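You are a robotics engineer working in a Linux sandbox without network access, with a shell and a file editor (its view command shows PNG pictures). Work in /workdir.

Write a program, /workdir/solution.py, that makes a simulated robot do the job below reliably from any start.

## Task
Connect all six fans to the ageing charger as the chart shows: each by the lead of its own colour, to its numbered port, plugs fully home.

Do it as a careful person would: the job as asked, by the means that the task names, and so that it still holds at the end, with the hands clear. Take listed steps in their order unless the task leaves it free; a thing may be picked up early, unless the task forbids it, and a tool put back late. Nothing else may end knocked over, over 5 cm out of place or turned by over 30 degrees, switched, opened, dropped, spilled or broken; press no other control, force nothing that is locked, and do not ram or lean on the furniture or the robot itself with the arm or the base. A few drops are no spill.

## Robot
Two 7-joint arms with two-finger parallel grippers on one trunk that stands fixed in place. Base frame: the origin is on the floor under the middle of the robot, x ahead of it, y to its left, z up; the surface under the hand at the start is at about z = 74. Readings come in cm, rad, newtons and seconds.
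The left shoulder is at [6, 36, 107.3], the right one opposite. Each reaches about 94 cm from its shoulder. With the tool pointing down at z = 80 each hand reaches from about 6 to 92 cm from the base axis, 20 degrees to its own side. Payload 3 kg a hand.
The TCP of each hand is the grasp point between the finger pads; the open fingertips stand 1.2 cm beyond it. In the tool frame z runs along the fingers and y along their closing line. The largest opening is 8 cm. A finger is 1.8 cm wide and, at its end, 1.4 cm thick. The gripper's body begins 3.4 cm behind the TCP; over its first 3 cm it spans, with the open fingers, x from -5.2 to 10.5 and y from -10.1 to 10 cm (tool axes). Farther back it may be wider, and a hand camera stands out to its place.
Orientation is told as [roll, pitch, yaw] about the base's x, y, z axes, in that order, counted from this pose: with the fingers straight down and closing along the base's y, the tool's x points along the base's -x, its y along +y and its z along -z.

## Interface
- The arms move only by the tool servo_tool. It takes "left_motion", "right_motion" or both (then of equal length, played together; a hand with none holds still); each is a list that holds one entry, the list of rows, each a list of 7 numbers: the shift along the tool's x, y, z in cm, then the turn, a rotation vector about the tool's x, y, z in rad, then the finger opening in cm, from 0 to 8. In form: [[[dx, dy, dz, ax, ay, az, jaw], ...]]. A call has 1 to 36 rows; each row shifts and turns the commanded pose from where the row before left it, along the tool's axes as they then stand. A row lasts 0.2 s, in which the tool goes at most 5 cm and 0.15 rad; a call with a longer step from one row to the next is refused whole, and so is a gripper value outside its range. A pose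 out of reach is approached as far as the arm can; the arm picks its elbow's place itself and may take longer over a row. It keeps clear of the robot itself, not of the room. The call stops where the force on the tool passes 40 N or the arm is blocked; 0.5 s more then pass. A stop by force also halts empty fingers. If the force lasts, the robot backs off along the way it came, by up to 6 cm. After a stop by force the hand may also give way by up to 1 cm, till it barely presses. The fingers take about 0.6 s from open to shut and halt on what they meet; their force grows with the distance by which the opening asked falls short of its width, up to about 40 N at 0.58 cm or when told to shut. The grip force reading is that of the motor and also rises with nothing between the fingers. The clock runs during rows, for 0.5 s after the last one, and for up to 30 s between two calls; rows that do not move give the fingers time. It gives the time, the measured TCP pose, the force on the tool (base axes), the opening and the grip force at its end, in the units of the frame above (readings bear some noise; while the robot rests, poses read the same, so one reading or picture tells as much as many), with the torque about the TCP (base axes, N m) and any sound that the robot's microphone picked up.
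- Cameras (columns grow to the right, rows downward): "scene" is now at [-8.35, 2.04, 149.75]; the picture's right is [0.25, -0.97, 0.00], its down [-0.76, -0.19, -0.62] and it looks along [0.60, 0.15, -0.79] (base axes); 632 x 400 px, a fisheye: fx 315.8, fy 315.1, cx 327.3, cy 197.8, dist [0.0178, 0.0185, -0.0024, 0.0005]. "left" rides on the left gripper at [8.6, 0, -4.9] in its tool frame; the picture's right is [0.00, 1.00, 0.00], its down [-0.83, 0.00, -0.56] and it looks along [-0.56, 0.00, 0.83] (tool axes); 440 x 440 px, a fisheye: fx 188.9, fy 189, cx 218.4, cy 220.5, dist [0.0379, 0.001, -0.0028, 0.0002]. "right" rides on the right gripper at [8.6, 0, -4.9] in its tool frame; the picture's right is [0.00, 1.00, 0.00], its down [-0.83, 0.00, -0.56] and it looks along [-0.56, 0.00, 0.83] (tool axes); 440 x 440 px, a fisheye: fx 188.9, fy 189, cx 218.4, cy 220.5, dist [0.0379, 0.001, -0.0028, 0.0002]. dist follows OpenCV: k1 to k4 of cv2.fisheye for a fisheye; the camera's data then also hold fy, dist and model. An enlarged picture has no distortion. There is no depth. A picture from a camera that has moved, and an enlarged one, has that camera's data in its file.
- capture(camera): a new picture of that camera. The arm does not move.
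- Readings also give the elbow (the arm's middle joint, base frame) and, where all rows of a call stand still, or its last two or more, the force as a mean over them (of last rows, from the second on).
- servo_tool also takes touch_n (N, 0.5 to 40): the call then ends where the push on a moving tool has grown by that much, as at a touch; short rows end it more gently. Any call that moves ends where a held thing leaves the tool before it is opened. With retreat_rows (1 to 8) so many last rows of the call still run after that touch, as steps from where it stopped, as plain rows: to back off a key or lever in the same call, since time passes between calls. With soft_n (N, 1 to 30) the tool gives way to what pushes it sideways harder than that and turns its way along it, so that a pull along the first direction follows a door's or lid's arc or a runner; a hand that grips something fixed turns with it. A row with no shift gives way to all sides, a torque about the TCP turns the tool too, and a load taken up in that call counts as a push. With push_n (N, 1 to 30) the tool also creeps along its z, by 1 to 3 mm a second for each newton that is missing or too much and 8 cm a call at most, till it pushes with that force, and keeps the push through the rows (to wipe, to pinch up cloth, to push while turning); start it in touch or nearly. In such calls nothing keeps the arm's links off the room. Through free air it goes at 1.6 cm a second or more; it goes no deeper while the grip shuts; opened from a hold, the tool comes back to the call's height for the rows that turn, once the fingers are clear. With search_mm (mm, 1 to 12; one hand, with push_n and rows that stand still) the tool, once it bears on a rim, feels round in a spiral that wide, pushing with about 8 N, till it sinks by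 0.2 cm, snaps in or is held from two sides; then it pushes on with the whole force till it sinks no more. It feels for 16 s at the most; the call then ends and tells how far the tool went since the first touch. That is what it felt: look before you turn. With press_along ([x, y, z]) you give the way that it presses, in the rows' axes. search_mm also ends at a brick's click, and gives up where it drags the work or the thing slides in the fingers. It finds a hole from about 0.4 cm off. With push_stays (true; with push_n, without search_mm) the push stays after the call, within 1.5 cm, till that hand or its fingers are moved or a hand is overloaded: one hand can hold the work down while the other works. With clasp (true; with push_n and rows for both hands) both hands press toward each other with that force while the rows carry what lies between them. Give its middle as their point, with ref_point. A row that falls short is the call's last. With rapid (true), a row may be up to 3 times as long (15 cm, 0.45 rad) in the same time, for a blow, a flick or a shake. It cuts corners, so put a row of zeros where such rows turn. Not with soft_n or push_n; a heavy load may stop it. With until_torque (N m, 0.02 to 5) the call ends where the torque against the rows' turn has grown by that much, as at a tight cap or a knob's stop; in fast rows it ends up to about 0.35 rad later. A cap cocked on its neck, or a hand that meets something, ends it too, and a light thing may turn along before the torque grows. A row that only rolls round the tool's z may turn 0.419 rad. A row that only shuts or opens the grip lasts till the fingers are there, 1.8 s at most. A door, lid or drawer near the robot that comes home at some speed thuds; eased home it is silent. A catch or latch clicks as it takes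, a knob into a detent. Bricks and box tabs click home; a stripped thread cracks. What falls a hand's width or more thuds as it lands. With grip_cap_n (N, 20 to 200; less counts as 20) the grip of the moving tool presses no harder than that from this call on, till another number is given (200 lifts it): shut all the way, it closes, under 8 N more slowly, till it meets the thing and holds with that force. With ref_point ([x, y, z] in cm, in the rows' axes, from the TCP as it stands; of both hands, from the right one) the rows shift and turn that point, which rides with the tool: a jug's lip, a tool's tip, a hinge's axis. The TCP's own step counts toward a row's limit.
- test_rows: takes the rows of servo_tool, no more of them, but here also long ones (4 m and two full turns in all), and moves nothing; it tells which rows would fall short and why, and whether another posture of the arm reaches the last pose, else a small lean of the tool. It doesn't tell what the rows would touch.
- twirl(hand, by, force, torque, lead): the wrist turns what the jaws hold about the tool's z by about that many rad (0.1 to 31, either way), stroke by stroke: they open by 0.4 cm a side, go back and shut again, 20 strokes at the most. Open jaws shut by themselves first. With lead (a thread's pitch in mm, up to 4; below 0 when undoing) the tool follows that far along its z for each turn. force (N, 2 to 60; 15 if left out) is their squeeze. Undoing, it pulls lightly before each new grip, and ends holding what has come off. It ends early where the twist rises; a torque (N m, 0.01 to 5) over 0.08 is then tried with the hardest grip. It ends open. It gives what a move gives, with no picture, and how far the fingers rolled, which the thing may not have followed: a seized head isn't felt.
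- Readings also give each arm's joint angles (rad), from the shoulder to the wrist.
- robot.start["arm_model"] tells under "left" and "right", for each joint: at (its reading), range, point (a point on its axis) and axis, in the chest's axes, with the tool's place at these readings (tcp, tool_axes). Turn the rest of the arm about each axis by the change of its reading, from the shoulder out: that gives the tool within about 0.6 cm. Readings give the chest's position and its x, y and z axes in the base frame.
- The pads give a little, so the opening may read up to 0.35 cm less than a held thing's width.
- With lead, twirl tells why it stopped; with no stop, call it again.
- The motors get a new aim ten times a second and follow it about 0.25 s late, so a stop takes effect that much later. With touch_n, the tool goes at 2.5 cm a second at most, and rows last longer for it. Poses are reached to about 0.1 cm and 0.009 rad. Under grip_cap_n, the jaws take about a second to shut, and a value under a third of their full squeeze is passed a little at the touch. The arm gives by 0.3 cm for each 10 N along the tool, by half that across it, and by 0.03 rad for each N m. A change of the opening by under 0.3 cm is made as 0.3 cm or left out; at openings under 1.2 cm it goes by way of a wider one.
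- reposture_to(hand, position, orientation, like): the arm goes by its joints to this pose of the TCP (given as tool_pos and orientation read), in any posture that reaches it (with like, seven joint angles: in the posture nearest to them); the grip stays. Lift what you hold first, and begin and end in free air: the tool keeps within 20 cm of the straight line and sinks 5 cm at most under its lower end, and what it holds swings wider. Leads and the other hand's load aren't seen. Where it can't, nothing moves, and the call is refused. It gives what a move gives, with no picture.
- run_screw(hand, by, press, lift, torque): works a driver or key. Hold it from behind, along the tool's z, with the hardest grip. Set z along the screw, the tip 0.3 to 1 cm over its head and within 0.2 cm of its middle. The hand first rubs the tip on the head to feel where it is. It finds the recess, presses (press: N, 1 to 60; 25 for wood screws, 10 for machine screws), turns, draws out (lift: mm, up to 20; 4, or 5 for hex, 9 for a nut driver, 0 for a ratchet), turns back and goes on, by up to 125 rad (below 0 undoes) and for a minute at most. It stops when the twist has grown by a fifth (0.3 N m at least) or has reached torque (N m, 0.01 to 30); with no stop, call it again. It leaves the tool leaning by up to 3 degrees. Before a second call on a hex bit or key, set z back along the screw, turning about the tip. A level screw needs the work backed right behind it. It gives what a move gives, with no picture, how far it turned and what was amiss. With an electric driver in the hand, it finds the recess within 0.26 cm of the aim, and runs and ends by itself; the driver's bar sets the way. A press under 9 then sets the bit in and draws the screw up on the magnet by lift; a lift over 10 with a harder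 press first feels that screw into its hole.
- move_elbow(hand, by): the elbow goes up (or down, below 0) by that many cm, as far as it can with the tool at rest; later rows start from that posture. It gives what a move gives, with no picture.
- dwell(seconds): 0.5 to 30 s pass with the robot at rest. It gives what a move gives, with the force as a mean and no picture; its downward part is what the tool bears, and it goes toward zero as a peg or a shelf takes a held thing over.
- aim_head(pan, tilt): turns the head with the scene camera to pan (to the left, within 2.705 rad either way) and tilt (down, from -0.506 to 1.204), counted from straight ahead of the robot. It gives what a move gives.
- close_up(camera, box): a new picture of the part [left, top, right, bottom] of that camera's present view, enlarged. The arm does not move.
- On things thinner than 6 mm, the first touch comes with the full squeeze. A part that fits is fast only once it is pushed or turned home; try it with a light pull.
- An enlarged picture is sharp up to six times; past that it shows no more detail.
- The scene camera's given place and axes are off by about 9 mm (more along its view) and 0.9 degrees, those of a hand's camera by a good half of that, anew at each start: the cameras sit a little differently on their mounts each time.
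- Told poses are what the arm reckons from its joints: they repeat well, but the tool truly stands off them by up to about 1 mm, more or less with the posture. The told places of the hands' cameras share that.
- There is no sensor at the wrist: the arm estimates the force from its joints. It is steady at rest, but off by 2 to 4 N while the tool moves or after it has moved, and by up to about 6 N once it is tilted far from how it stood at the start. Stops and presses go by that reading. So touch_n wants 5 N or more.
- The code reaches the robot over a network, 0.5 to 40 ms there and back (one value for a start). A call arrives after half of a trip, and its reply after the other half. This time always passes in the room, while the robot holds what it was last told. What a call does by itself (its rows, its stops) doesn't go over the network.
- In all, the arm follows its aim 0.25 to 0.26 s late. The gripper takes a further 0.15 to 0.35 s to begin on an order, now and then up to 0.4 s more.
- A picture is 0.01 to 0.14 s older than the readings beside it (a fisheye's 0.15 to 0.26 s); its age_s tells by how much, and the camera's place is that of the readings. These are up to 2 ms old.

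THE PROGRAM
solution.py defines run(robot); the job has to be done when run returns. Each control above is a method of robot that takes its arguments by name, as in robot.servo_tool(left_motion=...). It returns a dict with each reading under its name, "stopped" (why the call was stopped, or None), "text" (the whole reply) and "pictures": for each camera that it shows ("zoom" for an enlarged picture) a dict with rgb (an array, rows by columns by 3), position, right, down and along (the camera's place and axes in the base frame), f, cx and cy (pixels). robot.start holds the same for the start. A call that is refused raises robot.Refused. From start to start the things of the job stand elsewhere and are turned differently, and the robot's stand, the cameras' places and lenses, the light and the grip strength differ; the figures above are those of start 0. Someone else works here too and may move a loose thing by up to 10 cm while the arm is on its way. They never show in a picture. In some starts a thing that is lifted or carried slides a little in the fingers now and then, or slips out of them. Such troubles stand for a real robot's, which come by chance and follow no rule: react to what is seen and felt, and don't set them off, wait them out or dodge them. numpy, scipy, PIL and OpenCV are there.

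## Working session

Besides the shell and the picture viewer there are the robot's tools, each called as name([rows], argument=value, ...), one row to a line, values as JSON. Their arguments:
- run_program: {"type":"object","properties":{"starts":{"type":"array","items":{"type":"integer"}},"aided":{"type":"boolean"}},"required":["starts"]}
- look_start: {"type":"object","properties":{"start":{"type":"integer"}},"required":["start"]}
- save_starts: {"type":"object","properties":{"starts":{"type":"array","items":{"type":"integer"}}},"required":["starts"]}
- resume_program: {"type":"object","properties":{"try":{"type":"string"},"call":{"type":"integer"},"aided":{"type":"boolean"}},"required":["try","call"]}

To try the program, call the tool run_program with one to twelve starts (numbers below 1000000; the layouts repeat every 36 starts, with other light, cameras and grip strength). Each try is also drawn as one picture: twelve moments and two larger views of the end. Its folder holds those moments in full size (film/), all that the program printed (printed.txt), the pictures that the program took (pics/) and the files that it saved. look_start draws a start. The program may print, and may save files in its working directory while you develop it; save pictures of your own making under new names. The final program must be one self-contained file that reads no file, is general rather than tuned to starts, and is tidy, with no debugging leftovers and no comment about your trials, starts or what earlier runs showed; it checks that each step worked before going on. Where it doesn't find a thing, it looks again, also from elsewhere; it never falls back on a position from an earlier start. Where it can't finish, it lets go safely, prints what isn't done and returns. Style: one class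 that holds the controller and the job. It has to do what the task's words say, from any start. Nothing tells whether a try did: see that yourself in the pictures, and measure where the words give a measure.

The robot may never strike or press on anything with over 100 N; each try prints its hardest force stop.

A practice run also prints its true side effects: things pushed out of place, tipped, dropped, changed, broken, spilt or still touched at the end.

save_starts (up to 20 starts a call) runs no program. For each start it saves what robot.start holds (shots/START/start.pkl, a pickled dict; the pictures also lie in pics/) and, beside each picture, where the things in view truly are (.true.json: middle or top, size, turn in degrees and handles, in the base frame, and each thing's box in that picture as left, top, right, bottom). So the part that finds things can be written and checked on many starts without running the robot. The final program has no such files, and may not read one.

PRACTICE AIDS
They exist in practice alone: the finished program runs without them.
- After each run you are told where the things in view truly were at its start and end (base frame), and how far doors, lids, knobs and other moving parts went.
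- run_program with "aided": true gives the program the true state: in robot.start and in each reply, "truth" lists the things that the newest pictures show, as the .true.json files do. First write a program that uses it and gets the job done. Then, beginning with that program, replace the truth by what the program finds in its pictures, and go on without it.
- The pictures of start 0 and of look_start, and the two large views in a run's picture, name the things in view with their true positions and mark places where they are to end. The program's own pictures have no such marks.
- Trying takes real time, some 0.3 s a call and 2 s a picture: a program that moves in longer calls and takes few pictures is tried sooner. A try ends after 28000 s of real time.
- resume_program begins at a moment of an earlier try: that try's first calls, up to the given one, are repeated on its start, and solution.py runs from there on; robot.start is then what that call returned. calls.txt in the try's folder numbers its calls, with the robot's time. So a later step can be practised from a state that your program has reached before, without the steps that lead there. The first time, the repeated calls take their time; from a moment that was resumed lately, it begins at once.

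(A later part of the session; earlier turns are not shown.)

```bash
cd /workdir; cat solution.py | head -520
```

```text
"""Connects six fans to the ageing charger, as the chart behind it shows.

Lengths are in cm. Poses are 4 x 4 matrices with x ahead, y to the left and z up:
the bench's origin lies on the table under the middle of the charger's face, a hand's at its
TCP, a port's in its mouth and a plug's in the middle of its body, with x toward the metal.
"""
import collections
import contextlib
import functools
import itertools

import cv2
import numpy as np
from scipy import ndimage
from scipy.optimize import least_squares, linear_sum_assignment
from scipy.spatial.transform import Rotation

# The robot
HANDS = ("left", "right")
SIDE = {"left": 1, "right": -1}
TOOL_AXES = np.diag([-1.0, 1.0, -1.0])
FINGER_TIP, FINGER_WIDTH, FINGER_THICKNESS, PAD_TOP = 1.2, 1.8, 1.65, 0.6
WRIST_REACH, WRIST_RANGE = 70.5, (-3.0, 1.9)
TABLE_Z = 74.0

# The leads: the wide plug goes into the charger, the narrow one into the fan
ENDS = ("wide", "narrow")
PLUG_SIZE = {"wide": (2.6, 1.6, 0.8), "narrow": (2.35, 1.2, 0.65)}
ROUNDING, SLACK_LENGTH = 0.15, 48
METAL = {"wide": 0.9, "narrow": 0.65}
LEAD_COLOURS = {"blue": (0.8, 1.3, 1.85), "yellow": (2.4, 2.0, 0.58), "green": (0.8, 1.55, 1.1),
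                "purple": (1.38, 1.02, 1.7), "white": (2.5, 2.35, 2.2), "pink": (2.2, 1.33, 1.5)}
COLOURS = tuple(LEAD_COLOURS)

# The bench, in its own axes, and the chart's digits as 5 x 8 patterns of ink
PORT_SIZE = {"wide": (1.33, 0.58), "narrow": (0.96, 0.38)}
RECESS = {"wide": 0.0, "narrow": 0.15}
CHARGER_PORTS = [(0.0, y, 4.0) for y in (7.5, 4.5, 1.5, -1.5, -4.5, -7.5)]
FAN_PORTS = [(0.0, y, 5.0) for y in (28.5, 21.5, 14.5, -14.5, -21.5, -28.5)]
FAN_COLOURS = {"blue": (0.95, 1.01, 1.04), "yellow": (1.24, 1.08, 0.67), "green": (0.94, 1.08, 0.99),
               "purple": (1.01, 0.96, 1.03), "white": (1.04, 1.0, 0.96), "pink": (1.19, 0.91, 0.9)}
CHART_X = 15.0
DIGITS = ("15982 99993 24994 02995 02996 01898 01899 01799", "49960 99794 98395 22594 02980 18920 49854 69999",
          "49961 99695 33496 00993 11497 79199 59799 17994", "18981 29991 39891 58593 86593 98896 66798 00295",
          "99992 89662 79651 69796 23198 79289 59798 16884", "48861 88694 98152 99772 79797 79298 59698 17994")

# Looking: the head's (pan, tilt), a hand camera's (distance, bearing, elevation), and labels of pixels
HEAD_VIEWS = ((0.0, 0.8), (0.3, 0.75), (-0.3, 0.75), (0.0, 0.55), (0.0, 1.0))
CHARGER_VIEWS = ((30, 0, 0.7), (23, -0.2, 0.7), (18, 0.4, 0.65), (15, -0.2, 1.0), (18, -0.9, 0.65),
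                 (27, -0.3, 0.8), (21, 0.1, 0.55), (25, 0.3, 0.6))
RACK_VIEWS = ((17, 0, 0.6), (20, -0.3, 0.6), (14, 0.2, 0.7))
BARE, ITSELF, UNSEEN = -1, -2, -3
CELL = 0.12

# Handling: heights over the table, grips, the (roll, height) that tips a cable off a finger, and patience
SAFE_HEIGHT, CARRY_HEIGHT, LAY_HEIGHT = 10.5, 8.0, 1.4
LOW_TIP, HIGH_TIP = 0.12, 0.42
REAR_HOLD, CABLE_HOLD, LONG_TRAIL = -1.8, -3.0, 10.0
ON_EDGE, POOR_GRIP, HARD_PUSH = 0.65, 6.5, 20
SKEWS = (0, 0.15, -0.15, 0.3, -0.3, 0.6, -0.6, 0.85, -0.85, 1.1, -1.1)
TIPS = ((0.8, 11), (1.1, 13), (1.3, 14), (1.3, 17))
STILL = 4
ATTEMPTS, ROUNDS = 28, 14


def pose(x=0.0, y=0.0, z=0.0, roll=0.0, pitch=0.0, yaw=0.0):
    matrix = np.eye(4)
    matrix[:3, :3] = Rotation.from_euler("xyz", [roll, pitch, yaw]).as_matrix()
    matrix[:3, 3] = x, y, z
    return matrix


def angles(matrix):
    return Rotation.from_matrix(matrix[:3, :3]).as_euler("xyz")


def placed(matrix, points):
    return np.asarray(points, float) @ matrix[:3, :3].T + matrix[:3, 3]


def inverse(matrix):
    return np.linalg.inv(matrix)


def lifted(matrix, height):
    """The pose, raised to at least that height over the table."""
    return pose(z=max(0, TABLE_Z + height - matrix[2, 3])) @ matrix


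def levelled(matrix, height):
    """The pose, set upright at that height over the table."""
    return pose(*matrix[:2, 3], TABLE_Z + height, yaw=angles(matrix)[2])


def grid(*axes):
    return np.stack(np.meshgrid(*axes, indexing="ij"), -1)


class ChargerJob:
    def __init__(self, robot):
        self.robot = robot
        self.state = robot.start
        self.aim = {hand: self.hand_pose(hand) for hand in HANDS}
        self.jaw = {hand: 8.0 for hand in HANDS}
        self.snapped = self.in_doubt = False
        self.shoulders = {hand: np.add(robot.start["chest position"], robot.start["arm_model"][hand]["point"][0])
                          for hand in HANDS}
        self.posture = {hand: [float(angle) for angle in robot.start[hand + "_joint angles"]] for hand in HANDS}
        self.lens = {hand: robot.start["pictures"][hand] for hand in HANDS}
        self.mount = {hand: inverse(self.aim[hand]) @ self.told_pose(self.lens[hand]) for hand in HANDS}
        self.mount_error = {camera: np.eye(4) for camera in HANDS + ("scene",)}
        self.balance = {camera: np.ones(3, np.float32) for camera in self.mount_error}
        self.bench = None
        self.benches = {}
        self.ports = {}
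        self.plugs = {}
        self.seated = set()
        self.barred = collections.defaultdict(list)
        self.attempts = collections.Counter()
        self.missed = collections.defaultdict(list)
        self.awkward = collections.defaultdict(list)
        self.presses = collections.Counter()
        self.toppled = collections.defaultdict(list)
        self.unable = {}
        self.slack = {}
        self.chart = {}
        self.active = None

    # ---------------------------------------------------------------- arms

    def call(self, control, **arguments):
        self.state = getattr(self.robot, control)(**arguments)
        self.snapped |= "snap" in str(self.state.get("heard"))
        self.in_doubt |= "pop" in str(self.state.get("heard"))
        return self.state["stopped"]

    def hand_pose(self, hand):
        return pose(*self.state[hand + "_tool_pos"], *self.state[hand + "_orientation"])

    def force(self, hand):
        return np.array(self.state[hand + "_ft_force"])

    def rows(self, hand, targets, step, turn):
        """The rows that lead through the poses; a wide turn goes the way round that the wrist allows."""
        here, rows, targets = self.aim[hand].copy(), [], list(targets)
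        while targets:
            turning = (self.wrist_angle(hand, targets[0]) - self.wrist_angle(hand, here)) * SIDE[hand]
            detour = pose(*here[:3, 3], *angles(here) + [0, 0, np.sign(turning)])
            target = detour if abs(turning) > 2 else targets.pop(0)
            shift = target[:3, 3] - here[:3, 3]
            spin = Rotation.from_matrix(here[:3, :3].T @ target[:3, :3]).as_rotvec()
            count = int(max(1, np.ceil(np.linalg.norm(shift) / step), np.ceil(np.linalg.norm(spin) / turn)))
            axes = here[:3, :3]
            for _ in range(count):
                rows.append([*(TOOL_AXES @ axes.T @ shift / count), *(TOOL_AXES @ spin / count), self.jaw[hand]])
                axes = axes @ Rotation.from_rotvec(spin / count).as_matrix()
            here = target
        return [[float(value) for value in row] for row in rows]

    def move(self, hand, *targets, jaw=None, step=4.8, turn=0.145, settle=0, pressing=False, **options):
        """Moves through the poses; returns why it was stopped, or None."""
        if jaw is not None:
            self.jaw[hand] = float(np.clip(jaw, 0, 8))
        rows = self.rows(hand, targets, step, turn) + [[0.0] * 6 + [self.jaw[hand]]] * settle
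        for first in range(0, len(rows), 36):
            stopped = self.call("servo_tool", **{hand + "_motion": [rows[first:first + 36]]}, **options)
            if stopped:
                if "blocked" in stopped:
                    self.call("move_elbow", hand=hand, by=20)
                self.aim[hand] = self.hand_pose(hand)
                return stopped
        if targets:
            self.aim[hand] = targets[-1]
        if pressing or self.arrived(hand):
            return None
        self.call("dwell", seconds=1)
        if self.arrived(hand):
            return None
        self.aim[hand] = self.hand_pose(hand)
        return "fell short"

    def arrived(self, hand):
        off = inverse(self.aim[hand]) @ self.hand_pose(hand)
        return np.linalg.norm(off[:3, 3]) < 0.85 and np.linalg.norm(angles(off)) < 0.04

    def overreach(self, hand, target):
        """By how much the wrist would have to go beyond its easy reach for this pose."""
        x, y, z = placed(inverse(target), self.shoulders[hand]) - [0, 0, 20.7]
        return np.hypot(np.hypot(x, y) - 8.8, z) - WRIST_REACH

    def wrist_angle(self, hand, target):
        """The angle of the arm's last joint that gives the hand this heading."""
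        x, y, _ = target[:3, 3] - self.shoulders[hand]
        least = np.mean(WRIST_RANGE) - np.pi
        return ((angles(target)[2] - np.arctan2(y, x)) * SIDE[hand] - least) % (2 * np.pi) + least

    def wrist_turns(self, hand, target):
        return WRIST_RANGE[0] < self.wrist_angle(hand, target) < WRIST_RANGE[1]

    def within_reach(self, hand, target):
        """The pose, drawn toward the arm's own side of the trunk as far as its reach asks."""
        while self.overreach(hand, target) > 0 and target[0, 3] > 30:
            target = pose(-0.4, 0.2 * SIDE[hand]) @ target
        return target

    def set_jaw(self, hand, opening):
        self.move(hand, jaw=opening, settle=1, pressing=True)
        return self.state[hand + "_grip_width"]

    def ease_open(self, hand, opening):
        """Opens the fingers in small steps; returns why they were stopped, or None."""
        width = self.state[hand + "_grip_width"]
        for step in np.linspace(width, opening, max(1, int((opening - width) / 0.45)) + 1)[1:]:
            if stopped := self.move(hand, jaw=step, settle=1, pressing=True):
                return stopped
        return None

    def raised(self, hand, height):
        return lifted(self.aim[hand], height)

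    def travel(self, hand, target, height):
        """Rises and goes through free air to a pose, in a new posture if need be; returns whether it got near."""
        def near():
            off = inverse(target) @ self.hand_pose(hand)
            return np.linalg.norm(off[:3, 3]) < 8 and np.linalg.norm(angles(off)) < 0.3

        stopped = self.move(hand, self.raised(hand, height), target, settle=STILL)
        if stopped and "limit" in stopped:
            raise RuntimeError(f"the {hand} hand met something")
        if not near():
            target = lifted(target, 20)
            self.move(hand, self.raised(hand, 20))
            with contextlib.suppress(self.robot.Refused):
                self.call("reposture_to", hand=hand, position=target[:3, 3].tolist(),
                          orientation=angles(target).tolist(), like=self.posture[hand])
                self.aim[hand] = self.hand_pose(hand)
        self.aim[hand] = pose(*(self.hand_pose(hand) - self.aim[hand])[:3, 3] / 2) @ self.aim[hand]
        return near()

    def park(self, hand):
        if not self.travel(hand, pose(44, 47 * SIDE[hand], TABLE_Z + 26), 17):
            raise RuntimeError(f"the {hand} arm can't make way")
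        if self.active == hand:
            self.active = None

    def use(self, hand):
        if self.active not in (None, hand):
            self.park(self.active)
        self.active = hand
        self.bench = self.benches.get(hand, self.bench)

    # ---------------------------------------------------------------- cameras

    @staticmethod
    def told_pose(picture):
        matrix = np.eye(4)
        axes = np.array([picture["right"], picture["down"], picture["along"]], float).T
        matrix[:3, :3] = Rotation.from_matrix(axes).as_matrix()
        matrix[:3, 3] = picture["position"]
        return matrix

    def as_view(self, camera, picture):
        view = dict(picture, camera=camera, told=self.told_pose(picture))
        view["pose"] = view["told"] @ self.mount_error[camera]
        if camera in HANDS:
            view["hand"] = view["told"] @ inverse(self.mount[camera])
        return view

    def capture(self, camera):
        return self.as_view(camera, self.robot.capture(camera=camera)["pictures"][camera])

    def close_up(self, camera, points, whole=None):
        """An enlarged view of the part of the room that holds these points."""
        if whole is None:
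            whole = dict(self.lens[camera], pose=self.hand_pose(camera) @ self.mount[camera] @ self.mount_error[camera])
        pixels = self.project(whole, np.reshape(points, (-1, 3)))
        size = np.array(whole["rgb"].shape[1::-1])
        low = np.clip(np.floor(pixels.min(0)), 0, size - 24)
        high = np.clip(np.ceil(pixels.max(0)), low + 23, size - 1)
        reply = self.robot.close_up(camera=camera, box=[int(value) for value in (*low, *high)])
        return self.as_view(camera, reply["pictures"]["zoom"])

    @staticmethod
    def project(view, points):
        local = (np.asarray(points, float) - view["pose"][:3, 3]) @ view["pose"][:3, :3]
        if view.get("model") == "fisheye":
            across = np.maximum(np.linalg.norm(local[..., :2], axis=-1), 1e-9)
            angle = np.arctan2(across, local[..., 2])
            scale = angle * np.polyval([*view["dist"][::-1], 1], angle ** 2) / across
        else:
            scale = 1 / np.maximum(local[..., 2], 1e-3)
        return local[..., :2] * scale[..., None] * [view["f"], view.get("fy", view["f"])] + [view["cx"], view["cy"]]

    @staticmethod
    def on_plane(view, pixels, point, normal):
        """Where the rays through these pixels of an enlarged view meet a plane."""
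        pixels = np.asarray(pixels, float)
        local = np.concatenate([(pixels - [view["cx"], view["cy"]]) / view["f"], np.ones_like(pixels[..., :1])], -1)
        rays, origin = local @ view["pose"][:3, :3].T, view["pose"][:3, 3]
        return origin + rays * (((point - origin) @ normal) / (rays @ normal))[..., None]

    @staticmethod
    def sample(image, pixels, outside=0.0):
        pixels = np.asarray(pixels, np.float32)
        flat = pixels.reshape(-1, pixels.shape[-2], 2)
        values = cv2.remap(image, flat[..., 0], flat[..., 1], cv2.INTER_LINEAR, borderValue=(outside,) * 3)
        return values.reshape(pixels.shape[:-1] + image.shape[2:])

    def seen_at(self, view, points, image=None, outside=0.0):
        image = view["rgb"].astype(np.float32) if image is None else image
        return self.sample(image, self.project(view, points), outside)

    @staticmethod
    def box(frame, xs, ys, zs):
        return placed(frame, grid(xs, ys, zs).reshape(-1, 3))

    # ---------------------------------------------------------------- the bench

    def on_bench(self, points):
        return placed(inverse(self.bench), points)

    def drawn_back(self, target, distance):
        """The pose, that much farther from the bench's face."""
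        return pose(*-distance * self.bench[:3, 0]) @ target

    def find_racks(self, view):
        """The bench's rough pose, from the two wooden racks either side of the charger."""
        xs, ys, cell = np.arange(25, 115, 0.5), np.arange(-70, 70, 0.5), 0.5
        rgb = self.seen_at(view, grid(xs, ys, [TABLE_Z + 3.0])[:, :, 0]) + 4
        table = np.median(rgb[(xs > 45) & (xs < 85)][:, np.abs(ys) < 45], (0, 1))
        red, green, blue = np.moveaxis(rgb / table, -1, 0)
        wood = np.clip((0.7 - blue / red) / 0.2, 0, 1) * np.clip((0.92 - green / red) / 0.12, 0, 1) * (green > blue)
        offsets = grid(np.arange(-25, 25.1, cell), np.arange(-45, 45.1, cell), [0.0])[:, :, 0]
        best = (0.12, None)
        for yaw in np.radians(np.arange(-24, 25, 2)):
            ahead, aside, _ = np.moveaxis(np.abs(placed(pose(x=-4.5) @ pose(yaw=-yaw), offsets)), -1, 0)
            racks = (ahead < 7.5) & (aside > 10.5) & (aside < 32.5)
            around = (ahead < 12) & (aside < 37) & ~racks
            template = (racks / racks.sum() - around / around.sum()).astype(np.float32)
            score = cv2.filter2D(wood, -1, template, borderType=cv2.BORDER_CONSTANT)
            i, j = np.unravel_index(score.argmax(), score.shape)
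            if score[i, j] > best[0]:
                best = (score[i, j], pose(xs[i], ys[j], TABLE_Z, yaw=yaw))
        return best[1]

    @staticmethod
    def dark_marks(bright, size, share):
        """Label picture and boxes (left, top, width, height, area) of the marks darker than their ground."""
        ground = cv2.morphologyEx(cv2.GaussianBlur(bright, (0, 0), 1), cv2.MORPH_CLOSE, np.ones((size, size)))
        _, labels, boxes, _ = cv2.connectedComponentsWithStats((bright < share * ground).astype(np.uint8))
        return labels, boxes

    @staticmethod
    def match_colours(samples, palette):
        """Names six samples of colour after a palette, each name once."""
        def tints(colours):
            logs = np.log(np.array(colours, float) + 0.05)
            logs -= logs.mean(0)
            logs -= logs.mean(1, keepdims=True)
            return logs / np.linalg.norm(logs)

        gaps = np.linalg.norm(tints(samples)[:, None] - tints([palette[colour] for colour in COLOURS]), axis=2)
        return [COLOURS[index] for index in linear_sum_assignment(gaps ** 2)[1]]

    def read_chart(self, view):
        """The port number for each colour: each ruled line of the chart joins a swatch to a digit."""
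        cell = 0.06
        points = placed(self.bench, grid([CHART_X], np.arange(26, -26, -cell), np.arange(36, 4, -cell))[0])
        rgb = np.ascontiguousarray(self.seen_at(view, points).transpose(1, 0, 2))
        labels, boxes = self.dark_marks(rgb.mean(2), 31, 0.7)
        lines = sorted((box for box in boxes if 7 < box[2] * cell < 14 and box[3] * cell < 0.9), key=lambda box: box[1])
        swatches, glyphs = [], []
        for left, top, width, height, _ in lines:
            row, column = top + height // 2, int(left - 1.31 * width)
            digits = [(index, box) for index, box in enumerate(boxes) if 0.1 < (box[0] - left - width) / width < 0.5
                      and abs(box[1] + box[3] / 2 - row) * cell < 0.9 and 1.5 < box[3] * cell < 3.5]
            if len(digits) == 1 and column > 10:
                index, (x, y, w, h, _) = digits[0]
                ink = (labels[y:y + h, x:x + w] == index).astype(np.float32)
                glyphs.append(cv2.resize(ink, (5, 8), interpolation=cv2.INTER_AREA).ravel())
                swatches.append(np.median(rgb[row - 8:row + 8, column - 10:column + 10], (0, 1)))
        if len(glyphs) != len(COLOURS):
            return None
        patterns = [[int(level) for level in digit.replace(" ", "")] for digit in DIGITS]
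        likeness = np.corrcoef(glyphs, patterns)[:6, 6:]
        rows, numbers = linear_sum_assignment(-likeness)
        if likeness[rows, numbers].min() < 0.5:
            return None
        return dict(zip(self.match_colours(swatches, LEAD_COLOURS), (int(number) + 1 for number in numbers)))

    def find_bench(self):
        """Finds the racks and reads the chart with the head's camera."""
        for pan, tilt in HEAD_VIEWS:
            self.call("aim_head", pan=pan, tilt=tilt)
            view = self.capture("scene")
            self.bench = self.find_racks(view)
            if self.bench is not None:
                sheet = self.box(self.bench, [CHART_X], [-24, 24], [6, 34])
                self.chart = self.read_chart(self.close_up("scene", sheet, view))
                if self.chart:
                    return True
        return False

    def viewpoint(self, hand, point, distance, bearing, elevation, slant=0.6):
        """A pose of the hand whose camera looks at a point, slant radians ahead of the fingers' way."""
        ray = pose(*point, yaw=angles(self.bench)[2] + bearing) @ pose(pitch=elevation)
        eye = ray @ pose(x=-distance, pitch=slant - np.pi / 2)
        return self.within_reach(hand, eye @ pose(*-(self.mount[hand] @ self.mount_error[hand])[:3, 3]))

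    def brightness_at(self, view, points):
        return self.seen_at(view, points, view["rgb"].max(2).astype(np.float32), np.nan)

    def find_port_row(self, view):
        """Where six solid dark slots stand in an even row on the charger's face, from left to right."""
        cell, best = 0.04, (np.inf, [])
        for depth in range(-8, 9, 2):
            points = placed(self.bench, grid([depth], np.arange(17, -17, -cell), np.arange(0, 8, cell))[0])
            _, boxes = self.dark_marks(np.nan_to_num(self.brightness_at(view, points)), 35, 0.5)
            _, _, heights, widths, areas = (boxes * [1, 1, cell, cell, cell ** 2]).T
            solid = (np.abs(widths - 1.4) < 0.5) & (np.abs(heights - 0.65) < 0.3) & (areas > 0.7 * widths * heights)
            slots = boxes[solid, 1::-1] + boxes[solid, 3:1:-1] / 2
            for first, last in itertools.permutations(slots, 2):
                gaps = np.linalg.norm(np.linspace(first, last, 6)[:, None] - slots, axis=2) * cell
                stretch = abs((last[0] - first[0]) * cell - 15)
                if gaps.min(1).max() < 0.3 and stretch < min(best[0], 3):
                    best = stretch, points[tuple(slots[gaps.argmin(1)].astype(int).T)]
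        return best[1]

    def find_port(self, view, middle, kind, reach):
        """Looks on the bench's face for a port's dark mouth, within reach (sideways, upward) of a point."""
        cell, rim = 0.01, 8
        frame = pose(*middle, yaw=angles(self.bench)[2])
        half = np.round(np.array(PORT_SIZE[kind]) / 2 / cell).astype(int)
        span = np.round(np.array(reach) / cell).astype(int)
        ys, zs = (np.arange(-count, count + 1) * cell for count in half + span + rim)
        bright = self.brightness_at(view, placed(frame, grid([0.0], ys, zs)[0]))
        if not np.isfinite(bright).all():
            return None
        beyond = (np.abs(grid(*(np.arange(-count, count + 1) for count in half + rim))) - half).max(-1)
        ring, lining = beyond > 0, (beyond <= 0) & (beyond > -rim)
        template = (ring / ring.sum() - lining / lining.sum()).astype(np.float32)
        score = cv2.matchTemplate(np.log(cv2.GaussianBlur(bright, (0, 0), 1.5) + 20), template, cv2.TM_CCORR)
        shift = np.array(np.unravel_index(score.argmax(), score.shape)) - span
        if score.max() < 0.15 or (np.abs(shift) >= span).any():
            return None
        return placed(frame, [0, *(shift * cell)])

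    def adjust(self, hand, sightings):
        """Fits the bench's pose and the camera's seat on the hand to (view, ports, pixels) sightings."""
        def unpack(values):
            return self.bench @ pose(*values[:3], yaw=values[3]), pose(*values[4:10]), values[10:].reshape(-1, 3)

        def misses(values):
            bench, error, drifts = unpack(values)
            seen = [self.project(dict(view, pose=view["told"] @ error), placed(bench, ports) + drift) - pixels
                    for (view, ports, pixels), drift in zip(sightings, drifts)]
            priors = values[4:7] / 0.6, values[7:10] / 0.01, [(bench[2, 3] - TABLE_Z) / 0.03], drifts.ravel() / 0.05
            return np.concatenate([*priors, np.concatenate(seen).ravel() / 0.25])

        fit = least_squares(misses, np.zeros(10 + 3 * len(sightings)), loss="soft_l1", f_scale=2, x_scale="jac")
        self.bench, self.mount_error[hand], _ = unpack(fit.x)
        return np.median(np.abs(fit.fun))

    def sight_ports(self, hand, ports, kind, sightings, *stand):
        """Looks at some ports from one place and, if it sees them, refines the fit; returns the view."""
        ports = np.array(ports)
        self.move(hand, self.viewpoint(hand, placed(self.bench, ports.mean(0)), *stand), jaw=8, settle=STILL)
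        margin = (-2.0, 2.0) if sightings else (-8.0, 8.0)
        view = self.close_up(hand, [self.box(self.bench @ pose(*port), [0], margin, margin) for port in ports])
        guesses = self.find_port_row(view) if kind == "wide" else placed(self.bench, ports)
        found = [self.find_port(view, guess, kind, (0.5, 0.3)) for guess in guesses]
        seen = [index for index, point in enumerate(found) if point is not None]
        if len(seen) < 0.6 * len(ports):
            return None
        sightings.append((view, ports[seen], self.project(view, [found[index] for index in seen])))
        miss = self.adjust(hand, sightings)
        return view if miss < 3 else None

    def calibrate(self, hand):
        """Places the bench and the hand's camera by the ports; returns the colours of the fans on that side."""
        side, sightings = SIDE[hand], []
        self.use(hand)
        for distance, bearing, elevation in CHARGER_VIEWS:
            if len(sightings) < 5:
                stand = distance if sightings else 30, bearing * side, elevation
                self.sight_ports(hand, CHARGER_PORTS, "wide", sightings, *stand)
        if len(sightings) < 3:
            return None
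        ports = [port for port in FAN_PORTS if port[1] * side > 0]
        for distance, bearing, elevation in RACK_VIEWS:
            view = self.sight_ports(hand, ports, "narrow", sightings, distance, bearing * side, elevation)
            if view is not None:
                self.benches[hand] = self.bench
                self.read_table(view)
                faces = [self.box(self.bench @ pose(*port), [0], np.linspace(-0.9, 0.9, 10), np.linspace(-1.3, -0.7, 5))
                         for port in ports]
                return list(np.median(self.seen_at(view, np.array(faces)), 1) * self.balance[hand])
        return None

    def survey(self):
        """Finds the port that each plug belongs in."""
        for hand in HANDS:
            self.park(hand)
        if not self.find_bench():
            return False
        fans = []
        for hand in HANDS:
            fans += self.calibrate(hand) or []
        if len(fans) < len(FAN_PORTS):
            return False
        for colour, port in zip(self.match_colours(fans, FAN_COLOURS), FAN_PORTS):
            self.ports[colour, "narrow"] = pose(*port)
            self.ports[colour, "wide"] = pose(*CHARGER_PORTS[self.chart[colour] - 1])
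        return True

    # ---------------------------------------------------------------- loose plugs

    def tints(self, view):
        """Each pixel's brightness, and its colour as a departure from the table's grey."""
        rgb = cv2.GaussianBlur(view["rgb"].astype(np.float32), (0, 0), 0.7) * self.balance[view["camera"]]
```

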